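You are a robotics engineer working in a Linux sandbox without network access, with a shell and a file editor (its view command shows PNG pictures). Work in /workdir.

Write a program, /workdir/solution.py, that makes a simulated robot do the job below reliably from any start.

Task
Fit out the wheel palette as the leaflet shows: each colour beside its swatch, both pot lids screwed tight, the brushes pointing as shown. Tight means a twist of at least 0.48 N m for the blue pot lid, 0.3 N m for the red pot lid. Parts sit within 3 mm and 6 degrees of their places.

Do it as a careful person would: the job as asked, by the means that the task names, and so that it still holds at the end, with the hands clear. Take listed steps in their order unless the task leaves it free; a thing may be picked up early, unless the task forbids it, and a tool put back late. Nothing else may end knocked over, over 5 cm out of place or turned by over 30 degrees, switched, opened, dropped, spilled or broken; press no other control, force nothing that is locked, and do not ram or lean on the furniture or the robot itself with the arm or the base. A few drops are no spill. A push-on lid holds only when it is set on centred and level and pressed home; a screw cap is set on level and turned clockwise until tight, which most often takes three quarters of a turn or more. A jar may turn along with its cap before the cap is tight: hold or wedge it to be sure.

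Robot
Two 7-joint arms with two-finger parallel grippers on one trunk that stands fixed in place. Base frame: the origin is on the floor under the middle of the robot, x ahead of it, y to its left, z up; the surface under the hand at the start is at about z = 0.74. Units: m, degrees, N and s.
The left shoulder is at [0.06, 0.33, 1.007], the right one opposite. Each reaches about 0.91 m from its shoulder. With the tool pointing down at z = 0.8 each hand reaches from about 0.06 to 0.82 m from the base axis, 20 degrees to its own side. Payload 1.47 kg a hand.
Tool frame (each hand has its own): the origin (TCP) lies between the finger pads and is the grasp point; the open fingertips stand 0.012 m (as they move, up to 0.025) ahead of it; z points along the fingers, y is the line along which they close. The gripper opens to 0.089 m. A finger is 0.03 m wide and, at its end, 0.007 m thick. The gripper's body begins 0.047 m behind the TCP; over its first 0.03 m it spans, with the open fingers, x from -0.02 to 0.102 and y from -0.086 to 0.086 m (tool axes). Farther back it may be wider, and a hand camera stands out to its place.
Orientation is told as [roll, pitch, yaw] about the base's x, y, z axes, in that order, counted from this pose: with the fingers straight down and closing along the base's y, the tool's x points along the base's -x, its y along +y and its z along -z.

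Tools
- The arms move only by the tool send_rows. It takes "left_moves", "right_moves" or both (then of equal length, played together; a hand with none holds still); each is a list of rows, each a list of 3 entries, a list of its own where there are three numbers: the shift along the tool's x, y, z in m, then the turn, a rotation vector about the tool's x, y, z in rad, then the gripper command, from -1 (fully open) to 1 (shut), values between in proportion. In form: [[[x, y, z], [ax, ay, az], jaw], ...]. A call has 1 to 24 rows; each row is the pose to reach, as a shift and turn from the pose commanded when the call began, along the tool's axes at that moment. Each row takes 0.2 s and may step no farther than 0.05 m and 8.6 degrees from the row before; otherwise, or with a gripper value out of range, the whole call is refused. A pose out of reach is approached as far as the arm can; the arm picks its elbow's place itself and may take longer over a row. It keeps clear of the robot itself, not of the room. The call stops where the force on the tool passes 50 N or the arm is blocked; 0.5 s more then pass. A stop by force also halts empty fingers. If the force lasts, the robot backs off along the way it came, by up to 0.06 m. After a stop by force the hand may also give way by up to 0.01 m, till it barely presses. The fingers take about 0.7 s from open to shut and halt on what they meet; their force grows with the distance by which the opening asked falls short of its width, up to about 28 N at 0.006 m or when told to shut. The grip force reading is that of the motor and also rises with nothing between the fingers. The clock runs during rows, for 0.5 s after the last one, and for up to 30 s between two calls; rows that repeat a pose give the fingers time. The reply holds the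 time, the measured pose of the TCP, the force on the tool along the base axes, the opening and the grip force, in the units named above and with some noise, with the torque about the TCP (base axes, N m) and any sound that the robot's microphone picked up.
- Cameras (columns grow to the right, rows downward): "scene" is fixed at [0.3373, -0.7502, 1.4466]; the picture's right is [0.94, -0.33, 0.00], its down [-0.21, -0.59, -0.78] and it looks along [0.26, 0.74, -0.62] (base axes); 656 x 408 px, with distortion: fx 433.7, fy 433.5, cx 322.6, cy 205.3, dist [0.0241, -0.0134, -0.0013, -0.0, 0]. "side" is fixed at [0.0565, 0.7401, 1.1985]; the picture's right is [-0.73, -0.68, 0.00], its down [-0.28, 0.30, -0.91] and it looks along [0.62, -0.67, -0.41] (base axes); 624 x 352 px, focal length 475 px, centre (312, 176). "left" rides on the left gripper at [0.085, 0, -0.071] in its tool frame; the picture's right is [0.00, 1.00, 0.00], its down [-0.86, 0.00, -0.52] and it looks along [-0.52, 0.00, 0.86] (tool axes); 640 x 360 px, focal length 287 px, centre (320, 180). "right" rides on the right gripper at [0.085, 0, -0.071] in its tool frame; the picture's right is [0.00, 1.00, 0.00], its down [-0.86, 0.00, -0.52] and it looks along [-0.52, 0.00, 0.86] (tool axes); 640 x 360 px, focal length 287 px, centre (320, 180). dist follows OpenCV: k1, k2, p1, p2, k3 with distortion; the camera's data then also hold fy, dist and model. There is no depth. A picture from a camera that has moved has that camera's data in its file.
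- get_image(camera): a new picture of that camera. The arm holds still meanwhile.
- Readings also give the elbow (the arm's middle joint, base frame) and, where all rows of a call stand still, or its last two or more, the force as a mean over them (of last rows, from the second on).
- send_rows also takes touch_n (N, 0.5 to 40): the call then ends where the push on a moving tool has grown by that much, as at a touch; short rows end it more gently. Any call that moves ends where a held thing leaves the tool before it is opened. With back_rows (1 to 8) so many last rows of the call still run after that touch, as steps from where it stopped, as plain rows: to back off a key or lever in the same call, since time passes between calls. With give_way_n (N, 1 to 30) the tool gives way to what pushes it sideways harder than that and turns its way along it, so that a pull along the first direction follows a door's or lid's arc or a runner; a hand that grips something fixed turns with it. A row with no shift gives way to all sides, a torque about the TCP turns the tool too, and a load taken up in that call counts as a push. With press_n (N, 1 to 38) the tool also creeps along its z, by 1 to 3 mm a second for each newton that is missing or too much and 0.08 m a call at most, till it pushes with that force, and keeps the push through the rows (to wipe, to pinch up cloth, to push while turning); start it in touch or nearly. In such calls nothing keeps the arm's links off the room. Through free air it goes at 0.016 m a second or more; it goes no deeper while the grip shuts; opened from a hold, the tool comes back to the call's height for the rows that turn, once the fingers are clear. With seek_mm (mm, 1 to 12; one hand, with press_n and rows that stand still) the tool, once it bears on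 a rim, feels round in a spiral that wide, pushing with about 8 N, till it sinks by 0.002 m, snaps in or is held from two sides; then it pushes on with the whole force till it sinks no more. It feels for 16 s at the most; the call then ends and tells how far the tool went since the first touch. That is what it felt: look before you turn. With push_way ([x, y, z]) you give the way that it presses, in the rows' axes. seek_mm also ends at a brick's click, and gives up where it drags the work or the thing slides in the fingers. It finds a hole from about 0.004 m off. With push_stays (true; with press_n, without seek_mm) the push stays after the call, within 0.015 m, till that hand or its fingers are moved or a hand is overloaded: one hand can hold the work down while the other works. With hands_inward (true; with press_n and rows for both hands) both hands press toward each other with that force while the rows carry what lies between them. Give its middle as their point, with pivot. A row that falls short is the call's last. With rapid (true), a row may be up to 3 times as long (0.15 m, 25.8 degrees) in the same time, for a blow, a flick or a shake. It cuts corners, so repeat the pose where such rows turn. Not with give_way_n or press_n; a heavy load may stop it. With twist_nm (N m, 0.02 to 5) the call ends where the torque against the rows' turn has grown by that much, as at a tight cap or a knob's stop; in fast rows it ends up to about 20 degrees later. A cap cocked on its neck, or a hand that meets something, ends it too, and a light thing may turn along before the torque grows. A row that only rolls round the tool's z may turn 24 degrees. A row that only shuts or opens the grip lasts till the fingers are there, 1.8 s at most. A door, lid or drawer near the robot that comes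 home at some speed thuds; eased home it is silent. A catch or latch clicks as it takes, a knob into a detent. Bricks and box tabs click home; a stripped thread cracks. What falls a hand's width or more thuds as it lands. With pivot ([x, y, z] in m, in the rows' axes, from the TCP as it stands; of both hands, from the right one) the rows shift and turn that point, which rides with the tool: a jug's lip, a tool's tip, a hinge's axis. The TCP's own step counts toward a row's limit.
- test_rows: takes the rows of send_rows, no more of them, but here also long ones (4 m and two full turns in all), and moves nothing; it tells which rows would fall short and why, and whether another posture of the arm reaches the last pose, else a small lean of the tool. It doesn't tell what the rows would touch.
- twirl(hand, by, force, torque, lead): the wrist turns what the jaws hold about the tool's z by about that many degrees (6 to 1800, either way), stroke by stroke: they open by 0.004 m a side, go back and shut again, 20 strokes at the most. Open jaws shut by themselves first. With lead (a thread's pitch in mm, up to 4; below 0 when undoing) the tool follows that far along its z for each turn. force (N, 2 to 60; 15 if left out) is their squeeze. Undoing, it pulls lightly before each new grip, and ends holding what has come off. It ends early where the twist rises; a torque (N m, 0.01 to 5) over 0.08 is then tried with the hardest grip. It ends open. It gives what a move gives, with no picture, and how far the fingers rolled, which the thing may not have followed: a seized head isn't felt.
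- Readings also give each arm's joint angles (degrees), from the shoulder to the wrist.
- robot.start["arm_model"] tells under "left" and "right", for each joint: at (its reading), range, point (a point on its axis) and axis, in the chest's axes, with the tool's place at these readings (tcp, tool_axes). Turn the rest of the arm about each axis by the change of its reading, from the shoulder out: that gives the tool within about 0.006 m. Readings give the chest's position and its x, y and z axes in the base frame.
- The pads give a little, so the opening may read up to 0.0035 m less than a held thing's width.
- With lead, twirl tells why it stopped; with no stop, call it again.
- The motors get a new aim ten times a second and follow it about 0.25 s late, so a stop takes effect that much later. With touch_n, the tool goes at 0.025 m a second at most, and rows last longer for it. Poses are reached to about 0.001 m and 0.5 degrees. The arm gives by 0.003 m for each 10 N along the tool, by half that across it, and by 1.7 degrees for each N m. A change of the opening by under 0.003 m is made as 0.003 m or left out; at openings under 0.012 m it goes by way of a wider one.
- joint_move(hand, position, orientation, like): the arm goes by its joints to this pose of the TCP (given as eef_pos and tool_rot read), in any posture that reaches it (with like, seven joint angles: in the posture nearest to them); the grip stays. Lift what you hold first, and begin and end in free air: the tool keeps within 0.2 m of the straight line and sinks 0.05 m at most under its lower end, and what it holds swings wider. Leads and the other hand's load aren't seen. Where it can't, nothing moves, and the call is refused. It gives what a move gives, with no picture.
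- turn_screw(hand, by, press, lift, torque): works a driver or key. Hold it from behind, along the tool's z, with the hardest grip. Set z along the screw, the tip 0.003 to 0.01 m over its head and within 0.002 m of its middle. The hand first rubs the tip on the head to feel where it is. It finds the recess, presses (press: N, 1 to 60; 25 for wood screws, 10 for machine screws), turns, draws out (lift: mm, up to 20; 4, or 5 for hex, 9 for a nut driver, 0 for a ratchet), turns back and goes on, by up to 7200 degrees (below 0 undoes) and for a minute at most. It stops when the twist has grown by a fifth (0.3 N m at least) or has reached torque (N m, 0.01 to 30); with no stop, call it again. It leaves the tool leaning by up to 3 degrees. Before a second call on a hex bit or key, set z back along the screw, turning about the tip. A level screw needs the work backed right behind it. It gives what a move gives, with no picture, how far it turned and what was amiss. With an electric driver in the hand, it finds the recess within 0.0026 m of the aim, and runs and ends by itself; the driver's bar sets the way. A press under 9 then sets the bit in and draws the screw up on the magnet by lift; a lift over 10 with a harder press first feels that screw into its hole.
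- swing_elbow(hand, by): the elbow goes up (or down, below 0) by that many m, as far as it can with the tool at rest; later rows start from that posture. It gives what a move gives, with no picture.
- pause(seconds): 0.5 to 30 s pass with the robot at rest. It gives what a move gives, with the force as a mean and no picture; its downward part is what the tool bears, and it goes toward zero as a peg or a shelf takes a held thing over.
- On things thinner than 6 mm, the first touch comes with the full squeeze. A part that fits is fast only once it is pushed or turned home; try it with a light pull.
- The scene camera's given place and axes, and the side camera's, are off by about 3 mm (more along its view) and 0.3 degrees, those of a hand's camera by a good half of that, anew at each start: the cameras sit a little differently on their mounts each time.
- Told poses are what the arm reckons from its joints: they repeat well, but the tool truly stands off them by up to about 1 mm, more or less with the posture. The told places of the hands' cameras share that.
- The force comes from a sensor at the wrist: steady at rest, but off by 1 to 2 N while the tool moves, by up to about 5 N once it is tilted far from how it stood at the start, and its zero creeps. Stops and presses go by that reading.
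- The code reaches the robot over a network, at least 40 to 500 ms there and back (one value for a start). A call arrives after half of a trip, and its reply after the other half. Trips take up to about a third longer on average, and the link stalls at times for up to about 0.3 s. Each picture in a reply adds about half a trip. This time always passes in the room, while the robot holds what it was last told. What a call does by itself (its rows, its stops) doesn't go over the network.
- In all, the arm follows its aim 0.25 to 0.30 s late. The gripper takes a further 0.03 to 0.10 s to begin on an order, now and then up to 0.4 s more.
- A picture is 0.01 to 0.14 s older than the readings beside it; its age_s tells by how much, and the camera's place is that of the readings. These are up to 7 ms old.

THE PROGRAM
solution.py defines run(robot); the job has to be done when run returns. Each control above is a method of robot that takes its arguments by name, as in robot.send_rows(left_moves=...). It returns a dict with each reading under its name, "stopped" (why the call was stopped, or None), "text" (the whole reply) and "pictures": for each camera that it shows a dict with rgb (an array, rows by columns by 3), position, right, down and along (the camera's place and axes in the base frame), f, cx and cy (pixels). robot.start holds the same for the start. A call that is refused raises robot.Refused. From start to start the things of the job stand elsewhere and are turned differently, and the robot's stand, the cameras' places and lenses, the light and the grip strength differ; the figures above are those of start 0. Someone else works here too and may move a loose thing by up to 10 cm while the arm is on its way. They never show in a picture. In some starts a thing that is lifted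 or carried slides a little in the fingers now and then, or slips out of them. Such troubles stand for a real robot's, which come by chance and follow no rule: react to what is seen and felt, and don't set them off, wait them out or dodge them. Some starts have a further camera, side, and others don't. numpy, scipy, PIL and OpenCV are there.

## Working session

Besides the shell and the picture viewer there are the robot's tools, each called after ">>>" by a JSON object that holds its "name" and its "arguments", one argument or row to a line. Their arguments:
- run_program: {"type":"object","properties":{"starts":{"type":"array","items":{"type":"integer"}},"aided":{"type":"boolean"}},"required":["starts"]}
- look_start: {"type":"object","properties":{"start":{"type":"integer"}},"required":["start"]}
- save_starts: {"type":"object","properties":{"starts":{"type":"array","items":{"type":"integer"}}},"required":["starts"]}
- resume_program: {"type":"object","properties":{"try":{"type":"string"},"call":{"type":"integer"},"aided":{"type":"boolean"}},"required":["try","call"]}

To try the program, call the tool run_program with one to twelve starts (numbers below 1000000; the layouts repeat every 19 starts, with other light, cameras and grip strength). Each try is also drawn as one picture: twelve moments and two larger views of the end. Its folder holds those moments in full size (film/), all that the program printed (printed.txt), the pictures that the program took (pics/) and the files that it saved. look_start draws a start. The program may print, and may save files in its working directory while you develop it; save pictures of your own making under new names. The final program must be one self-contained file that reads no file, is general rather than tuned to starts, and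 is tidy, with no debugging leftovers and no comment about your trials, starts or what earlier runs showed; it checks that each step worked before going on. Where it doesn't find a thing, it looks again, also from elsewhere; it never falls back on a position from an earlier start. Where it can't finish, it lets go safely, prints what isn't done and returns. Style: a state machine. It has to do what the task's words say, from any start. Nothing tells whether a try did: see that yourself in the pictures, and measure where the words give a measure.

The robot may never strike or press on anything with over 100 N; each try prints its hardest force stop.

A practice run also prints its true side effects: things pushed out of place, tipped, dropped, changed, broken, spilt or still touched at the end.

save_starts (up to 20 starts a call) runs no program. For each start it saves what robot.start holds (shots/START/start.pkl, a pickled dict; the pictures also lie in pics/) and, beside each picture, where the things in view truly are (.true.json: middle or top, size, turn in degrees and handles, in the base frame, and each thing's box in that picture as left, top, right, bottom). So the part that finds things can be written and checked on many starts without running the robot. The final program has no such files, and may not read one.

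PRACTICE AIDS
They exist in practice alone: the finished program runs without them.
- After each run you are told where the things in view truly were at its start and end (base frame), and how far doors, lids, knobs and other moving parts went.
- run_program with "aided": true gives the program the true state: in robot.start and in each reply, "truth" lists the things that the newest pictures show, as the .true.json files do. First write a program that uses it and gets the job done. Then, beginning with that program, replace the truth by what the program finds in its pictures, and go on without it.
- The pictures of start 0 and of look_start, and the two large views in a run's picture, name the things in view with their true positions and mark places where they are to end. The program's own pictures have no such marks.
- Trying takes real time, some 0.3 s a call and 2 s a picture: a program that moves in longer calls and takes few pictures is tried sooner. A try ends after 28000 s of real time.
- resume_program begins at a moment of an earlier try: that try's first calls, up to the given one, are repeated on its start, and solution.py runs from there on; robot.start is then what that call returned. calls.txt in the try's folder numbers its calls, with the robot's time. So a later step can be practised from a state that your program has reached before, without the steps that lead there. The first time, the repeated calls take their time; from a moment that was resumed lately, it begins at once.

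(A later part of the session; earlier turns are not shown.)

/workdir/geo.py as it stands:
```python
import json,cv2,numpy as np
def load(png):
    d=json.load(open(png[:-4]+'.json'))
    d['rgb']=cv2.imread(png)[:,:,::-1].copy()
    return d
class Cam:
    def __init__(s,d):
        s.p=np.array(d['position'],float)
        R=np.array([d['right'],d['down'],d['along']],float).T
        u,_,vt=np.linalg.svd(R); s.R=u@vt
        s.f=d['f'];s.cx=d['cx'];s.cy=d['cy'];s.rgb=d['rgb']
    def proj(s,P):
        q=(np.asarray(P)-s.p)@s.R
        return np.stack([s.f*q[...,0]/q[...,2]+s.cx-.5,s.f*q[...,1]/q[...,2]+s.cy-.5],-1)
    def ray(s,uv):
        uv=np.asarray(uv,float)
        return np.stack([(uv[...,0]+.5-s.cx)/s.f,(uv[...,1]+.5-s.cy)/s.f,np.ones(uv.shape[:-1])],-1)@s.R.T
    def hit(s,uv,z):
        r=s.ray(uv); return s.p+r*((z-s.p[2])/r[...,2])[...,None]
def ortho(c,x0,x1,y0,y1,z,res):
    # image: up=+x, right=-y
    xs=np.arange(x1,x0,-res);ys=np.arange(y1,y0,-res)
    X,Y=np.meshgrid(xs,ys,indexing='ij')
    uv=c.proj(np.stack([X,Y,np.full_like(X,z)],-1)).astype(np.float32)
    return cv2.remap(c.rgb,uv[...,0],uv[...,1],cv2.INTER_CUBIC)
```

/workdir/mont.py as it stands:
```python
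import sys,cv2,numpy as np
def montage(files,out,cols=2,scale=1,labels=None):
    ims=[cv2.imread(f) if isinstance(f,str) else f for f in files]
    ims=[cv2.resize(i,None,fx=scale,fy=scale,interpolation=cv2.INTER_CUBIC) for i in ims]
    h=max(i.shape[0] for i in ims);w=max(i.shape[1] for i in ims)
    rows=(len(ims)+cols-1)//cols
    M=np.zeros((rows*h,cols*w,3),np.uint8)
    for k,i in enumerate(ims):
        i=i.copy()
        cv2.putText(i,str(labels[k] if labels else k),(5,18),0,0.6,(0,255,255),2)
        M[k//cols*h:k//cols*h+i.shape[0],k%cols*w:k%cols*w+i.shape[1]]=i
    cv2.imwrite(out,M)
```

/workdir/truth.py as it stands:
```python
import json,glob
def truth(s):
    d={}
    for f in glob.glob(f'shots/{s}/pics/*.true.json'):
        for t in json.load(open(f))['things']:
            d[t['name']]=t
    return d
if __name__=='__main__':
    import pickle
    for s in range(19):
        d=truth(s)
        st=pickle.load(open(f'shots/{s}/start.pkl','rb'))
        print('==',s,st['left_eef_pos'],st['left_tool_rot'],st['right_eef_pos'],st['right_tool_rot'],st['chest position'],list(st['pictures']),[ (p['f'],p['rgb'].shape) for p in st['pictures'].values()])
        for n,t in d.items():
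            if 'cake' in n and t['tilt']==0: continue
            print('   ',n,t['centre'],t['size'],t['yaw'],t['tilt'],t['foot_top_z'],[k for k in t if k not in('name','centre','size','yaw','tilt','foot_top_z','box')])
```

>>> {"name": "run_program", "arguments": {
  "starts": [0,11,12,13,16,17,20,23,28,44],
  "aided": true
}}

```text
start 0: the program ran to its end; ended at 70 s after 40 calls; force stops 0; side effects: none; picture: runs/011_start0/film.png
truly, at the start (base frame, m): wheel palette middle [0.623, 0.0, 0.765], turned -90.0 degrees; green colour cake middle [0.464, 0.387, 0.756], turned -77.0 degrees; pink colour cake middle [0.385, 0.199, 0.748], turned -1.0 degrees; black colour cake middle [0.465, 0.301, 0.756], turned -41.0 degrees; yellow colour cake middle [0.582, 0.39, 0.756], turned -34.0 degrees; blue colour cake middle [0.578, 0.284, 0.756], turned -94.0 degrees; brown colour cake middle [0.572, 0.199, 0.756], turned 35.0 degrees; red colour cake middle [0.759, 0.277, 0.756], turned 159.0 degrees; grey colour cake middle [0.633, 0.289, 0.756], turned 90.0 degrees; teal colour cake middle [0.65, 0.336, 0.756], turned -114.0 degrees; orange colour cake middle [0.687, 0.401, 0.754], turned 148.0 degrees; beige colour cake middle [0.686, 0.249, 0.756], turned 62.0 degrees; purple colour cake middle [0.739, 0.404, 0.753], turned 170.0 degrees; mixing cup middle [0.693, -0.394, 0.759], turned 113.0 degrees; masking tape roll middle [0.457, -0.121, 0.757], turned -173.0 degrees; blue water pot middle [0.728, -0.213, 0.77], turned -90.0 degrees
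truly, at the end (base frame, m): wheel palette middle [0.623, 0.0, 0.765], turned -90.0 degrees; green colour cake middle [0.464, 0.387, 0.756], turned -77.0 degrees; pink colour cake middle [0.385, 0.199, 0.748], turned -1.0 degrees; black colour cake middle [0.465, 0.301, 0.756], turned -41.0 degrees; yellow colour cake middle [0.582, 0.39, 0.756], turned -34.0 degrees; blue colour cake middle [0.578, 0.284, 0.756], turned -94.0 degrees; brown colour cake middle [0.572, 0.199, 0.756], turned 35.0 degrees; red colour cake middle [0.759, 0.277, 0.756], turned 159.0 degrees; grey colour cake middle [0.633, 0.289, 0.756], turned 90.0 degrees; teal colour cake middle [0.65, 0.336, 0.756], turned -114.0 degrees; orange colour cake middle [0.687, 0.401, 0.754], turned 148.0 degrees; beige colour cake middle [0.686, 0.249, 0.756], turned 62.0 degrees; purple colour cake middle [0.739, 0.404, 0.753], turned 170.0 degrees; mixing cup middle [0.693, -0.394, 0.759], turned 113.0 degrees; masking tape roll middle [0.457, -0.121, 0.757], turned -173.0 degrees; blue water pot middle [0.728, -0.213, 0.77], turned -90.0 degrees

start 11: the program ran to its end; ended at 56 s after 39 calls; force stops 0; side effects: none; picture: runs/011_start11/film.png
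truly, at the start (base frame, m): wheel palette middle [0.673, 0.0, 0.765], turned -90.0 degrees; green colour cake middle [0.485, 0.38, 0.753], turned -31.0 degrees; pink colour cake middle [0.431, 0.207, 0.748], turned 138.0 degrees; black colour cake middle [0.565, 0.248, 0.756], turned 161.0 degrees; yellow colour cake middle [0.806, 0.261, 0.756], turned 175.0 degrees; blue colour cake middle [0.613, 0.289, 0.756], turned 90.0 degrees; brown colour cake middle [0.62, 0.242, 0.756], turned 171.0 degrees; red colour cake middle [0.696, 0.389, 0.756], turned -176.0 degrees; grey colour cake middle [0.696, 0.274, 0.756], turned 88.0 degrees; teal colour cake middle [0.754, 0.281, 0.756], turned -118.0 degrees; orange colour cake middle [0.734, 0.222, 0.756], turned 134.0 degrees; beige colour cake middle [0.821, 0.404, 0.752], turned 49.0 degrees; purple colour cake middle [0.628, 0.357, 0.756], turned 96.0 degrees; mixing cup middle [0.771, -0.387, 0.759], turned 122.0 degrees; masking tape roll middle [0.617, -0.455, 0.749], turned 125.0 degrees; blue water pot middle [0.778, -0.213, 0.77], turned -90.0 degrees
truly, at the end (base frame, m): wheel palette middle [0.673, 0.0, 0.765], turned -90.0 degrees; green colour cake middle [0.485, 0.38, 0.753], turned -31.0 degrees; pink colour cake middle [0.431, 0.207, 0.748], turned 138.0 degrees; black colour cake middle [0.565, 0.248, 0.756], turned 161.0 degrees; yellow colour cake middle [0.806, 0.261, 0.756], turned 175.0 degrees; blue colour cake middle [0.613, 0.289, 0.756], turned 90.0 degrees; brown colour cake middle [0.62, 0.242, 0.756], turned 171.0 degrees; red colour cake middle [0.696, 0.389, 0.756], turned -176.0 degrees; grey colour cake middle [0.696, 0.274, 0.756], turned 88.0 degrees; teal colour cake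 middle [0.754, 0.281, 0.756], turned -118.0 degrees; orange colour cake middle [0.734, 0.222, 0.756], turned 134.0 degrees; beige colour cake middle [0.821, 0.404, 0.752], turned 49.0 degrees; purple colour cake middle [0.628, 0.357, 0.756], turned 96.0 degrees; mixing cup middle [0.771, -0.387, 0.759], turned 122.0 degrees; masking tape roll middle [0.617, -0.455, 0.749], turned 125.0 degrees; blue water pot middle [0.778, -0.213, 0.77], turned -90.0 degrees

start 12: the program ran to its end; ended at 72 s after 40 calls; force stops 0; side effects: none; picture: runs/011_start12/film.png
truly, at the start (base frame, m): wheel palette middle [0.673, -0.15, 0.765], turned -90.0 degrees; green colour cake middle [0.417, 0.143, 0.748], turned -42.0 degrees; pink colour cake middle [0.557, 0.255, 0.753], turned 153.0 degrees; black colour cake middle [0.502, 0.027, 0.756], turned -46.0 degrees; yellow colour cake middle [0.616, 0.253, 0.753], turned 31.0 degrees; blue colour cake middle [0.613, 0.139, 0.756], turned 90.0 degrees; brown colour cake middle [0.628, 0.061, 0.756], turned 125.0 degrees; red colour cake middle [0.82, 0.22, 0.753], turned 36.0 degrees; grey colour cake middle [0.683, 0.139, 0.756], turned 90.0 degrees; teal colour cake middle [0.683, 0.073, 0.756], turned 90.0 degrees; orange colour cake middle [0.685, 0.214, 0.756], turned 150.0 degrees; beige colour cake middle [0.784, 0.131, 0.756], turned -156.0 degrees; purple colour cake middle [0.761, 0.224, 0.756], turned 118.0 degrees; mixing cup middle [0.766, -0.552, 0.758], turned -136.0 degrees; masking tape roll middle [0.497, -0.498, 0.757], turned 165.0 degrees; blue water pot middle [0.778, -0.363, 0.77], turned -90.0 degrees
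truly, at the end (base frame, m): wheel palette middle [0.673, -0.15, 0.765], turned -90.0 degrees; green colour cake middle [0.417, 0.143, 0.748], turned -42.0 degrees; pink colour cake middle [0.557, 0.255, 0.753], turned 153.0 degrees; black colour cake middle [0.502, 0.027, 0.756], turned -46.0 degrees; yellow colour cake middle [0.616, 0.253, 0.753], turned 31.0 degrees; blue colour cake middle [0.613, 0.139, 0.756], turned 90.0 degrees; brown colour cake middle [0.628, 0.061, 0.756], turned 125.0 degrees; red colour cake middle [0.82, 0.22, 0.753], turned 36.0 degrees; grey colour cake middle [0.683, 0.139, 0.756], turned 90.0 degrees; teal colour cake middle [0.683, 0.073, 0.756], turned 90.0 degrees; orange colour cake middle [0.685, 0.214, 0.756], turned 150.0 degrees; beige colour cake middle [0.784, 0.131, 0.756], turned -156.0 degrees; purple colour cake middle [0.761, 0.224, 0.756], turned 118.0 degrees; mixing cup middle [0.766, -0.552, 0.758], turned -136.0 degrees; masking tape roll middle [0.497, -0.498, 0.757], turned 165.0 degrees; blue water pot middle [0.778, -0.363, 0.77], turned -90.0 degrees

start 13: the program ran to its end; ended at 65 s after 40 calls; force stops 0; side effects: none; picture: runs/011_start13/film.png
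truly, at the start (base frame, m): wheel palette middle [0.623, -0.1, 0.765], turned -90.0 degrees; green colour cake middle [0.359, 0.043, 0.748], turned -9.0 degrees; pink colour cake middle [0.412, 0.043, 0.748], turned 178.0 degrees; black colour cake middle [0.465, 0.067, 0.756], turned 3.0 degrees; yellow colour cake middle [0.573, 0.284, 0.756], turned 170.0 degrees; blue colour cake middle [0.563, 0.189, 0.756], turned 90.0 degrees; brown colour cake middle [0.579, 0.104, 0.756], turned -121.0 degrees; red colour cake middle [0.631, 0.304, 0.753], turned 125.0 degrees; grey colour cake middle [0.659, 0.205, 0.756], turned -26.0 degrees; teal colour cake middle [0.633, 0.123, 0.756], turned 90.0 degrees; orange colour cake middle [0.729, 0.293, 0.756], turned -41.0 degrees; beige colour cake middle [0.739, 0.181, 0.756], turned 58.0 degrees; purple colour cake middle [0.727, 0.125, 0.756], turned 150.0 degrees; mixing cup middle [0.728, -0.46, 0.759], turned 90.0 degrees; masking tape roll middle [0.436, -0.454, 0.755], turned -101.0 degrees; blue water pot middle [0.728, -0.313, 0.77], turned -90.0 degrees
truly, at the end (base frame, m): wheel palette middle [0.623, -0.1, 0.765], turned -90.0 degrees; green colour cake middle [0.359, 0.043, 0.748], turned -9.0 degrees; pink colour cake middle [0.412, 0.043, 0.748], turned 178.0 degrees; black colour cake middle [0.465, 0.067, 0.756], turned 3.0 degrees; yellow colour cake middle [0.573, 0.284, 0.756], turned 170.0 degrees; blue colour cake middle [0.563, 0.189, 0.756], turned 90.0 degrees; brown colour cake middle [0.579, 0.104, 0.756], turned -121.0 degrees; red colour cake middle [0.631, 0.304, 0.753], turned 125.0 degrees; grey colour cake middle [0.659, 0.205, 0.756], turned -26.0 degrees; teal colour cake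 middle [0.633, 0.123, 0.756], turned 90.0 degrees; orange colour cake middle [0.729, 0.293, 0.756], turned -41.0 degrees; beige colour cake middle [0.739, 0.181, 0.756], turned 58.0 degrees; purple colour cake middle [0.727, 0.125, 0.756], turned 150.0 degrees; mixing cup middle [0.728, -0.46, 0.759], turned 90.0 degrees; masking tape roll middle [0.436, -0.454, 0.755], turned -101.0 degrees; blue water pot middle [0.728, -0.313, 0.77], turned -90.0 degrees

start 16: the program ran to its end; ended at 67 s after 40 calls; force stops 0; side effects: none; picture: runs/011_start16/film.png
truly, at the start (base frame, m): wheel palette middle [0.596, -0.115, 0.765], turned -175.0 degrees; green colour cake middle [0.327, 0.015, 0.748], turned -52.0 degrees; pink colour cake middle [0.434, 0.205, 0.753], turned 149.0 degrees; black colour cake middle [0.465, 0.066, 0.756], turned 108.0 degrees; yellow colour cake middle [0.585, 0.29, 0.756], turned 109.0 degrees; blue colour cake middle [0.565, 0.224, 0.756], turned -176.0 degrees; brown colour cake middle [0.56, 0.174, 0.756], turned 19.0 degrees; red colour cake middle [0.681, 0.261, 0.756], turned -116.0 degrees; grey colour cake middle [0.77, 0.218, 0.753], turned 141.0 degrees; teal colour cake middle [0.741, 0.294, 0.756], turned 133.0 degrees; orange colour cake middle [0.629, 0.193, 0.756], turned -160.0 degrees; beige colour cake middle [0.592, 0.094, 0.756], turned -114.0 degrees; purple colour cake middle [0.734, 0.14, 0.756], turned 4.0 degrees; mixing cup middle [0.728, -0.46, 0.759], turned 90.0 degrees; masking tape roll middle [0.375, -0.373, 0.749], turned -1.0 degrees; blue water pot middle [0.728, -0.313, 0.77], turned -90.0 degrees
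truly, at the end (base frame, m): wheel palette middle [0.596, -0.115, 0.765], turned -175.0 degrees; green colour cake middle [0.327, 0.015, 0.748], turned -52.0 degrees; pink colour cake middle [0.434, 0.205, 0.753], turned 149.0 degrees; black colour cake middle [0.465, 0.066, 0.756], turned 108.0 degrees; yellow colour cake middle [0.585, 0.29, 0.756], turned 109.0 degrees; blue colour cake middle [0.565, 0.224, 0.756], turned -176.0 degrees; brown colour cake middle [0.56, 0.174, 0.756], turned 19.0 degrees; red colour cake middle [0.681, 0.261, 0.756], turned -116.0 degrees; grey colour cake middle [0.77, 0.218, 0.753], turned 141.0 degrees; teal colour cake middle [0.741, 0.294, 0.756], turned 133.0 degrees; orange colour cake middle [0.629, 0.193, 0.756], turned -160.0 degrees; beige colour cake middle [0.592, 0.094, 0.756], turned -114.0 degrees; purple colour cake middle [0.734, 0.14, 0.756], turned 4.0 degrees; mixing cup middle [0.728, -0.46, 0.759], turned 90.0 degrees; masking tape roll middle [0.375, -0.373, 0.749], turned -1.0 degrees; blue water pot middle [0.728, -0.313, 0.77], turned -90.0 degrees

start 17: the program ran to its end; ended at 70 s after 40 calls; force stops 0; side effects: none; picture: runs/011_start17/film.png
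truly, at the start (base frame, m): wheel palette middle [0.673, -0.05, 0.765], turned -90.0 degrees; green colour cake middle [0.509, 0.311, 0.756], turned -166.0 degrees; pink colour cake middle [0.485, 0.093, 0.753], turned 121.0 degrees; black colour cake middle [0.566, 0.283, 0.756], turned -120.0 degrees; yellow colour cake middle [0.649, 0.333, 0.756], turned 27.0 degrees; blue colour cake middle [0.627, 0.223, 0.756], turned -163.0 degrees; brown colour cake middle [0.613, 0.173, 0.756], turned 90.0 degrees; red colour cake middle [0.762, 0.306, 0.756], turned 165.0 degrees; grey colour cake middle [0.707, 0.296, 0.756], turned 124.0 degrees; teal colour cake middle [0.683, 0.173, 0.756], turned 90.0 degrees; orange colour cake middle [0.74, 0.355, 0.753], turned 9.0 degrees; beige colour cake middle [0.778, 0.244, 0.756], turned 143.0 degrees; purple colour cake middle [0.753, 0.173, 0.756], turned 90.0 degrees; mixing cup middle [0.753, -0.447, 0.759], turned -169.0 degrees; masking tape roll middle [0.65, -0.516, 0.749], turned -152.0 degrees; blue water pot middle [0.778, -0.263, 0.77], turned -90.0 degrees
truly, at the end (base frame, m): wheel palette middle [0.673, -0.05, 0.765], turned -90.0 degrees; green colour cake middle [0.509, 0.311, 0.756], turned -166.0 degrees; pink colour cake middle [0.485, 0.093, 0.753], turned 121.0 degrees; black colour cake middle [0.566, 0.283, 0.756], turned -120.0 degrees; yellow colour cake middle [0.649, 0.333, 0.756], turned 27.0 degrees; blue colour cake middle [0.627, 0.223, 0.756], turned -163.0 degrees; brown colour cake middle [0.613, 0.173, 0.756], turned 90.0 degrees; red colour cake middle [0.762, 0.306, 0.756], turned 165.0 degrees; grey colour cake middle [0.707, 0.296, 0.756], turned 124.0 degrees; teal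 colour cake middle [0.683, 0.173, 0.756], turned 90.0 degrees; orange colour cake middle [0.74, 0.355, 0.753], turned 9.0 degrees; beige colour cake middle [0.778, 0.244, 0.756], turned 143.0 degrees; purple colour cake middle [0.753, 0.173, 0.756], turned 90.0 degrees; mixing cup middle [0.753, -0.447, 0.759], turned -169.0 degrees; masking tape roll middle [0.65, -0.516, 0.749], turned -152.0 degrees; blue water pot middle [0.778, -0.263, 0.77], turned -90.0 degrees

start 20: the program ran to its end; ended at 73 s after 42 calls; force stops 0; side effects: none; picture: runs/011_start20/film.png
truly, at the start (base frame, m): wheel palette middle [0.623, -0.05, 0.765], turned -90.0 degrees; green colour cake middle [0.35, 0.052, 0.748], turned -154.0 degrees; pink colour cake middle [0.435, 0.266, 0.753], turned -123.0 degrees; black colour cake middle [0.436, 0.204, 0.754], turned -144.0 degrees; yellow colour cake middle [0.618, 0.291, 0.756], turned 159.0 degrees; blue colour cake middle [0.685, 0.311, 0.756], turned -98.0 degrees; brown colour cake middle [0.563, 0.173, 0.756], turned 90.0 degrees; red colour cake middle [0.737, 0.328, 0.756], turned 111.0 degrees; grey colour cake middle [0.643, 0.203, 0.756], turned -164.0 degrees; teal colour cake middle [0.7, 0.186, 0.756], turned 24.0 degrees; orange colour cake middle [0.77, 0.271, 0.753], turned 9.0 degrees; beige colour cake middle [0.72, 0.237, 0.756], turned -180.0 degrees; purple colour cake middle [0.755, 0.19, 0.756], turned 82.0 degrees; mixing cup middle [0.73, -0.427, 0.759], turned -109.0 degrees; masking tape roll middle [0.599, -0.461, 0.753], turned 8.0 degrees; blue water pot middle [0.728, -0.263, 0.77], turned -90.0 degrees
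truly, at the end (base frame, m): wheel palette middle [0.623, -0.05, 0.765], turned -90.0 degrees; green colour cake middle [0.35, 0.052, 0.748], turned -154.0 degrees; pink colour cake middle [0.435, 0.266, 0.753], turned -123.0 degrees; black colour cake middle [0.436, 0.204, 0.754], turned -144.0 degrees; yellow colour cake middle [0.618, 0.291, 0.756], turned 159.0 degrees; blue colour cake middle [0.685, 0.311, 0.756], turned -98.0 degrees; brown colour cake middle [0.563, 0.173, 0.756], turned 90.0 degrees; red colour cake middle [0.737, 0.328, 0.756], turned 111.0 degrees; grey colour cake middle [0.643, 0.203, 0.756], turned -164.0 degrees; teal colour cake middle [0.7, 0.186, 0.756], turned 24.0 degrees; orange colour cake middle [0.77, 0.271, 0.753], turned 9.0 degrees; beige colour cake middle [0.72, 0.237, 0.756], turned -180.0 degrees; purple colour cake middle [0.755, 0.19, 0.756], turned 82.0 degrees; mixing cup middle [0.73, -0.427, 0.759], turned -109.0 degrees; masking tape roll middle [0.599, -0.461, 0.753], turned 8.0 degrees; blue water pot middle [0.728, -0.263, 0.77], turned -90.0 degrees

start 23: the program ran to its end; ended at 66 s after 40 calls; force stops 0; side effects: none; picture: runs/011_start23/film.png
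truly, at the start (base frame, m): wheel palette middle [0.623, -0.2, 0.765], turned -90.0 degrees; green colour cake middle [0.544, 0.158, 0.756], turned -111.0 degrees; pink colour cake middle [0.468, -0.019, 0.756], turned 24.0 degrees; black colour cake middle [0.359, 0.171, 0.748], turned 122.0 degrees; yellow colour cake middle [0.667, 0.096, 0.756], turned -130.0 degrees; blue colour cake middle [0.563, 0.089, 0.756], turned 90.0 degrees; brown colour cake middle [0.563, 0.023, 0.756], turned 90.0 degrees; red colour cake middle [0.685, 0.204, 0.753], turned 136.0 degrees; grey colour cake middle [0.755, 0.201, 0.754], turned 130.0 degrees; teal colour cake middle [0.659, 0.038, 0.756], turned -2.0 degrees; orange colour cake middle [0.619, 0.167, 0.756], turned -40.0 degrees; beige colour cake middle [0.726, 0.103, 0.756], turned 118.0 degrees; purple colour cake middle [0.742, 0.026, 0.756], turned 131.0 degrees; mixing cup middle [0.728, -0.56, 0.759], turned 90.0 degrees; masking tape roll middle [0.613, -0.578, 0.757], turned 133.0 degrees; blue water pot middle [0.728, -0.413, 0.77], turned -90.0 degrees
truly, at the end (base frame, m): wheel palette middle [0.623, -0.2, 0.765], turned -90.0 degrees; green colour cake middle [0.544, 0.158, 0.756], turned -111.0 degrees; pink colour cake middle [0.468, -0.019, 0.756], turned 24.0 degrees; black colour cake middle [0.359, 0.171, 0.748], turned 122.0 degrees; yellow colour cake middle [0.667, 0.096, 0.756], turned -130.0 degrees; blue colour cake middle [0.563, 0.089, 0.756], turned 90.0 degrees; brown colour cake middle [0.563, 0.023, 0.756], turned 90.0 degrees; red colour cake middle [0.685, 0.204, 0.753], turned 136.0 degrees; grey colour cake middle [0.755, 0.201, 0.754], turned 130.0 degrees; teal colour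 cake middle [0.659, 0.038, 0.756], turned -2.0 degrees; orange colour cake middle [0.619, 0.167, 0.756], turned -40.0 degrees; beige colour cake middle [0.726, 0.103, 0.756], turned 118.0 degrees; purple colour cake middle [0.742, 0.026, 0.756], turned 131.0 degrees; mixing cup middle [0.728, -0.56, 0.759], turned 90.0 degrees; masking tape roll middle [0.613, -0.578, 0.757], turned 133.0 degrees; blue water pot middle [0.728, -0.413, 0.77], turned -90.0 degrees

start 28: the program ran to its end; ended at 69 s after 40 calls; force stops 0; side effects: none; picture: runs/011_start28/film.png
truly, at the start (base frame, m): wheel palette middle [0.625, -0.105, 0.765], turned -90.0 degrees; green colour cake middle [0.487, 0.284, 0.756], turned 93.0 degrees; pink colour cake middle [0.406, 0.287, 0.748], turned -175.0 degrees; black colour cake middle [0.473, 0.049, 0.756], turned 24.0 degrees; yellow colour cake middle [0.772, 0.208, 0.753], turned 122.0 degrees; blue colour cake middle [0.64, 0.198, 0.756], turned 142.0 degrees; brown colour cake middle [0.575, 0.125, 0.756], turned 128.0 degrees; red colour cake middle [0.773, 0.271, 0.753], turned 8.0 degrees; grey colour cake middle [0.646, 0.274, 0.756], turned -119.0 degrees; teal colour cake middle [0.586, 0.191, 0.756], turned 3.0 degrees; orange colour cake middle [0.709, 0.298, 0.753], turned 71.0 degrees; beige colour cake middle [0.701, 0.195, 0.756], turned -108.0 degrees; purple colour cake middle [0.691, 0.122, 0.756], turned 147.0 degrees; mixing cup middle [0.73, -0.465, 0.759], turned 90.0 degrees; masking tape roll middle [0.664, -0.483, 0.757], turned 80.0 degrees; blue water pot middle [0.73, -0.318, 0.77], turned -90.0 degrees
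truly, at the end (base frame, m): wheel palette middle [0.625, -0.105, 0.765], turned -90.0 degrees; green colour cake middle [0.487, 0.284, 0.756], turned 93.0 degrees; pink colour cake middle [0.406, 0.287, 0.748], turned -175.0 degrees; black colour cake middle [0.473, 0.049, 0.756], turned 24.0 degrees; yellow colour cake middle [0.772, 0.208, 0.753], turned 122.0 degrees; blue colour cake middle [0.64, 0.198, 0.756], turned 142.0 degrees; brown colour cake middle [0.575, 0.125, 0.756], turned 128.0 degrees; red colour cake middle [0.773, 0.271, 0.753], turned 8.0 degrees; grey colour cake middle [0.646, 0.274, 0.756], turned -119.0 degrees; teal colour cake middle [0.586, 0.191, 0.756], turned 3.0 degrees; orange colour cake middle [0.709, 0.298, 0.753], turned 71.0 degrees; beige colour cake middle [0.701, 0.195, 0.756], turned -108.0 degrees; purple colour cake middle [0.691, 0.122, 0.756], turned 147.0 degrees; mixing cup middle [0.73, -0.465, 0.759], turned 90.0 degrees; masking tape roll middle [0.664, -0.483, 0.757], turned 80.0 degrees; blue water pot middle [0.73, -0.318, 0.77], turned -90.0 degrees

start 44: the program ran to its end; ended at 88 s after 42 calls; force stops 0; side effects: none; picture: runs/011_start44/film.png
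truly, at the start (base frame, m): wheel palette middle [0.626, 0.008, 0.765], turned -90.0 degrees; green colour cake middle [0.448, 0.258, 0.756], turned -5.0 degrees; pink colour cake middle [0.512, 0.347, 0.756], turned -120.0 degrees; black colour cake middle [0.454, 0.165, 0.756], turned -167.0 degrees; yellow colour cake middle [0.752, 0.39, 0.756], turned -20.0 degrees; blue colour cake middle [0.59, 0.282, 0.756], turned 8.0 degrees; brown colour cake middle [0.567, 0.231, 0.756], turned 90.0 degrees; red colour cake middle [0.695, 0.302, 0.756], turned 92.0 degrees; grey colour cake middle [0.636, 0.308, 0.756], turned 89.0 degrees; teal colour cake middle [0.665, 0.245, 0.756], turned 132.0 degrees; orange colour cake middle [0.697, 0.39, 0.756], turned -103.0 degrees; beige colour cake middle [0.592, 0.357, 0.756], turned 179.0 degrees; purple colour cake middle [0.726, 0.245, 0.756], turned 91.0 degrees; mixing cup middle [0.729, -0.352, 0.759], turned 90.0 degrees; masking tape roll middle [0.43, -0.161, 0.754], turned -30.0 degrees; blue water pot middle [0.73, -0.205, 0.77], turned -90.0 degrees
truly, at the end (base frame, m): wheel palette middle [0.626, 0.008, 0.765], turned -90.0 degrees; green colour cake middle [0.448, 0.258, 0.756], turned -5.0 degrees; pink colour cake middle [0.512, 0.347, 0.756], turned -120.0 degrees; black colour cake middle [0.454, 0.165, 0.756], turned -167.0 degrees; yellow colour cake middle [0.752, 0.39, 0.756], turned -20.0 degrees; blue colour cake middle [0.59, 0.282, 0.756], turned 8.0 degrees; brown colour cake middle [0.567, 0.231, 0.756], turned 90.0 degrees; red colour cake middle [0.695, 0.302, 0.756], turned 92.0 degrees; grey colour cake middle [0.636, 0.308, 0.756], turned 89.0 degrees; teal colour cake middle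 [0.665, 0.245, 0.756], turned 132.0 degrees; orange colour cake middle [0.697, 0.39, 0.756], turned -103.0 degrees; beige colour cake middle [0.592, 0.357, 0.756], turned 179.0 degrees; purple colour cake middle [0.726, 0.245, 0.756], turned 91.0 degrees; mixing cup middle [0.729, -0.352, 0.759], turned 90.0 degrees; masking tape roll middle [0.43, -0.161, 0.754], turned -30.0 degrees; blue water pot middle [0.73, -0.205, 0.77], turned -90.0 degrees
```

```bash
cd /workdir; ls runs; python -c "
import mont,glob
f=sorted(glob.glob('runs/010_start2/pics/*.png'))
f=[x for x in f if '/000_' not in x]
mont.montage(f,'v/m.png',cols=4,scale=0.75)
"; df -h /workdir | tail -1
```

```text
002_start0
003_start0
004_start0
005_start0
006_start0
009_start0
010_start2
010_start8
011_start0
011_start11
011_start12
011_start13
011_start16
011_start17
011_start20
011_start23
011_start28
011_start44
/dev/vda        252G  1.9G   80G   3% /
```

View /workdir/v/m.png

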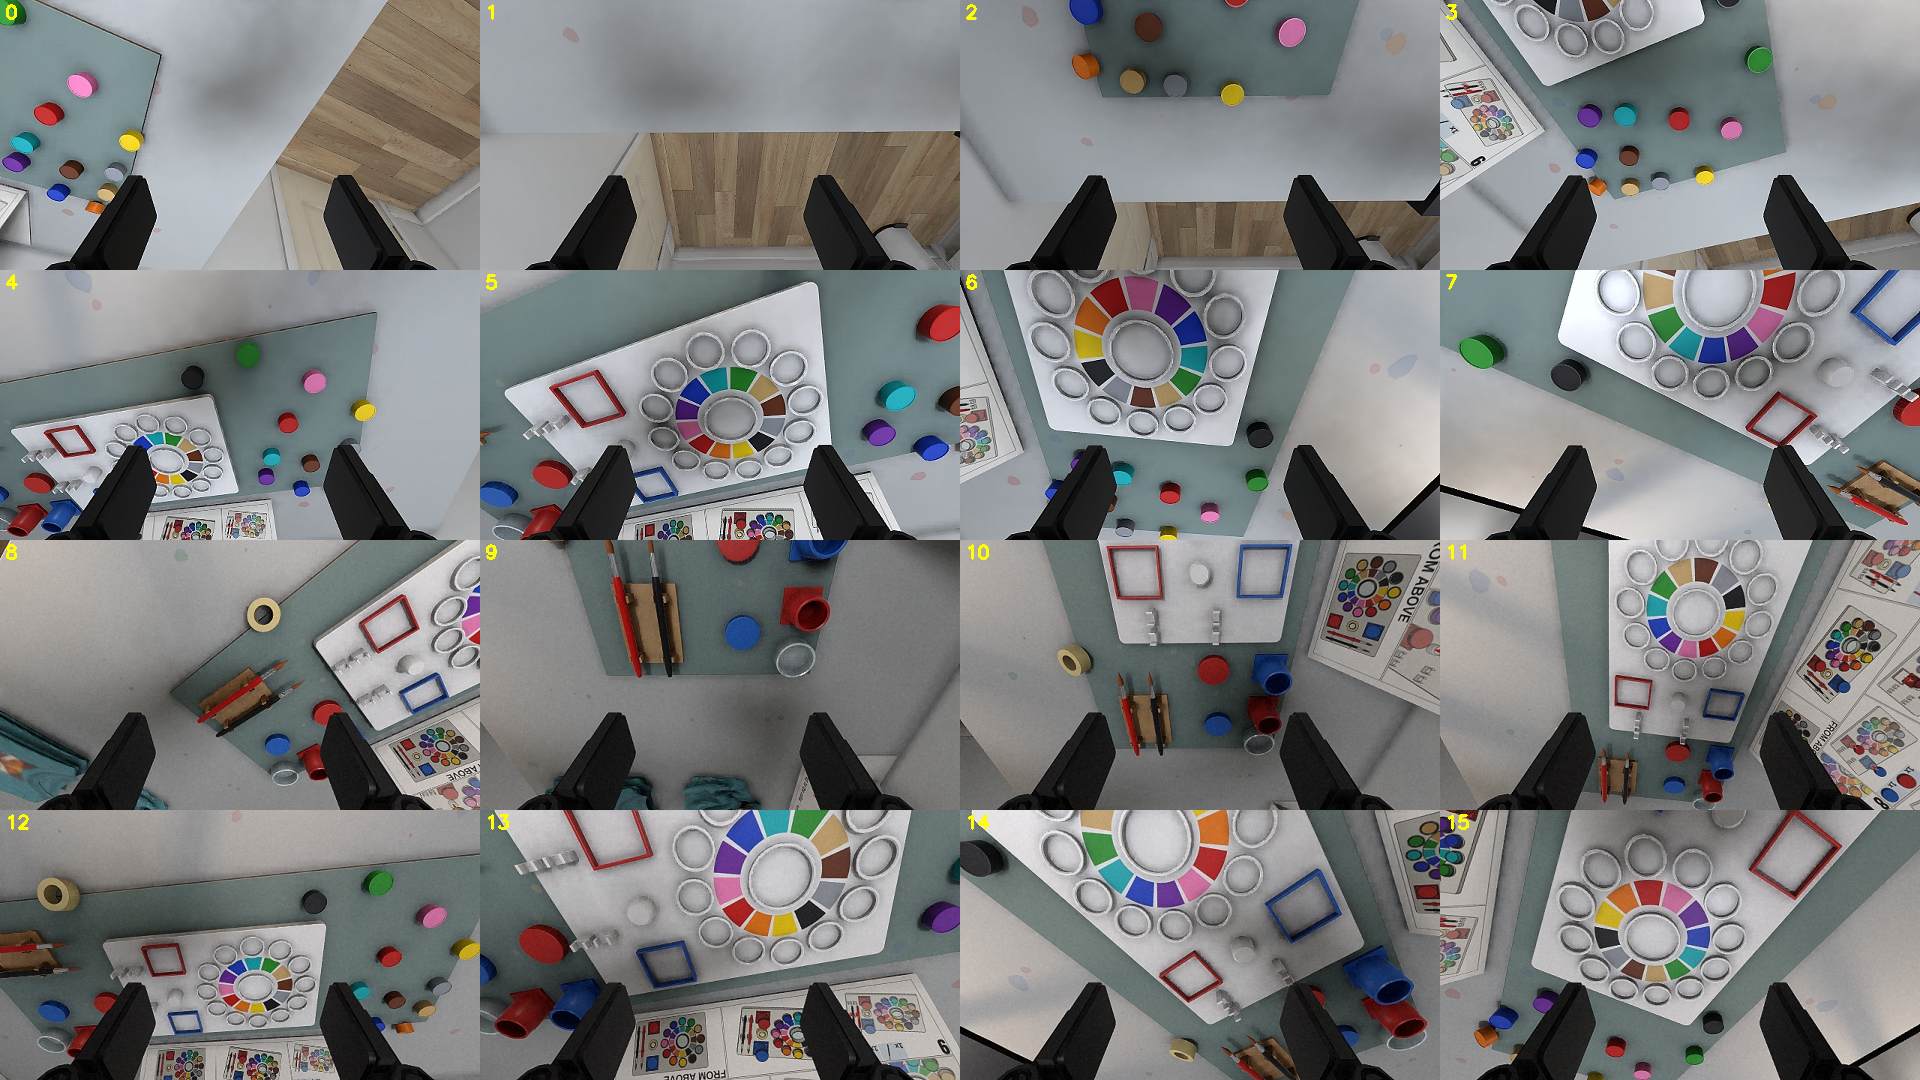

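```bash
cd /workdir
python - <<'EOF'
import mont,glob,cv2,json
from geo import *
from truth import truth
print(truth(0)['mixing cup'], truth(0)['orange colour cake'])
ims=[]
for s in (0,12,13,23):
    f=[x for x in sorted(glob.glob(f'runs/011_start{s}/pics/*.png')) if '/000_' not in x]
    T=truth(s)
    for name in('mixing cup','masking tape roll'):
        P=np.array(T[name]['centre'])
        best=[]
        for x in f:
            c=Cam(load(x)); uv=c.proj(P)
            if 30<uv[0]<610 and 30<uv[1]<250 and (P-c.p)@c.R[:,2]>0: best.append((np.linalg.norm(P-c.p),x,uv))
        best.sort(key=lambda t:t[0])
        for d,x,uv in best[:2]:
            im=cv2.getRectSubPix(cv2.imread(x),(90,90),tuple(map(float,uv))); ims.append(cv2.resize(im,None,fx=2.5,fy=2.5,interpolation=cv2.INTER_CUBIC))
mont.montage(ims,'v/m.png',cols=8)
EOF
ls runs/00[2-6]*/pics/*right.png | head -40 | tr '\n' ' '
```

```text
{'name': 'mixing cup', 'centre': [0.693, -0.394, 0.759], 'size': [0.054, 0.054, 0.022], 'yaw': 113.0, 'tilt': 0, 'foot_top_z': [0.748, 0.77], 'box': [0, 231, 12, 254]} {'name': 'orange colour cake', 'centre': [0.687, 0.401, 0.754], 'size': [0.03, 0.03, 0.016], 'yaw': 148.0, 'tilt': 28, 'foot_top_z': [0.737, 0.771], 'box': [406, 229, 424, 247]}
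runs/002_start0/pics/000_right.png runs/002_start0/pics/003_right.png runs/002_start0/pics/006_right.png runs/002_start0/pics/008_right.png runs/002_start0/pics/011_right.png runs/002_start0/pics/013_right.png runs/002_start0/pics/016_right.png runs/002_start0/pics/018_right.png runs/002_start0/pics/020_right.png runs/002_start0/pics/023_right.png runs/002_start0/pics/025_right.png runs/003_start0/pics/000_right.png runs/003_start0/pics/003_right.png runs/003_start0/pics/006_right.png runs/003_start0/pics/009_right.png runs/003_start0/pics/011_right.png runs/003_start0/pics/013_right.png runs/003_start0/pics/016_right.png runs/003_start0/pics/018_right.png runs/003_start0/pics/020_right.png runs/003_start0/pics/023_right.png runs/003_start0/pics/025_right.png runs/003_start0/pics/027_right.png runs/003_start0/pics/031_right.png runs/003_start0/pics/033_right.png runs/003_start0/pics/036_right.png runs/003_start0/pics/039_right.png runs/003_start0/pics/041_right.png runs/003_start0/pics/068_right.png runs/003_start0/pics/070_right.png runs/004_start0/pics/000_right.png runs/004_start0/pics/003_right.png runs/004_start0/pics/006_right.png runs/004_start0/pics/008_right.png runs/004_start0/pics/012_right.png runs/004_start0/pics/014_right.png runs/004_start0/pics/016_right.png runs/004_start0/pics/021_right.png runs/004_start0/pics/023_right.png runs/004_start0/pics/026_right.png 
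```

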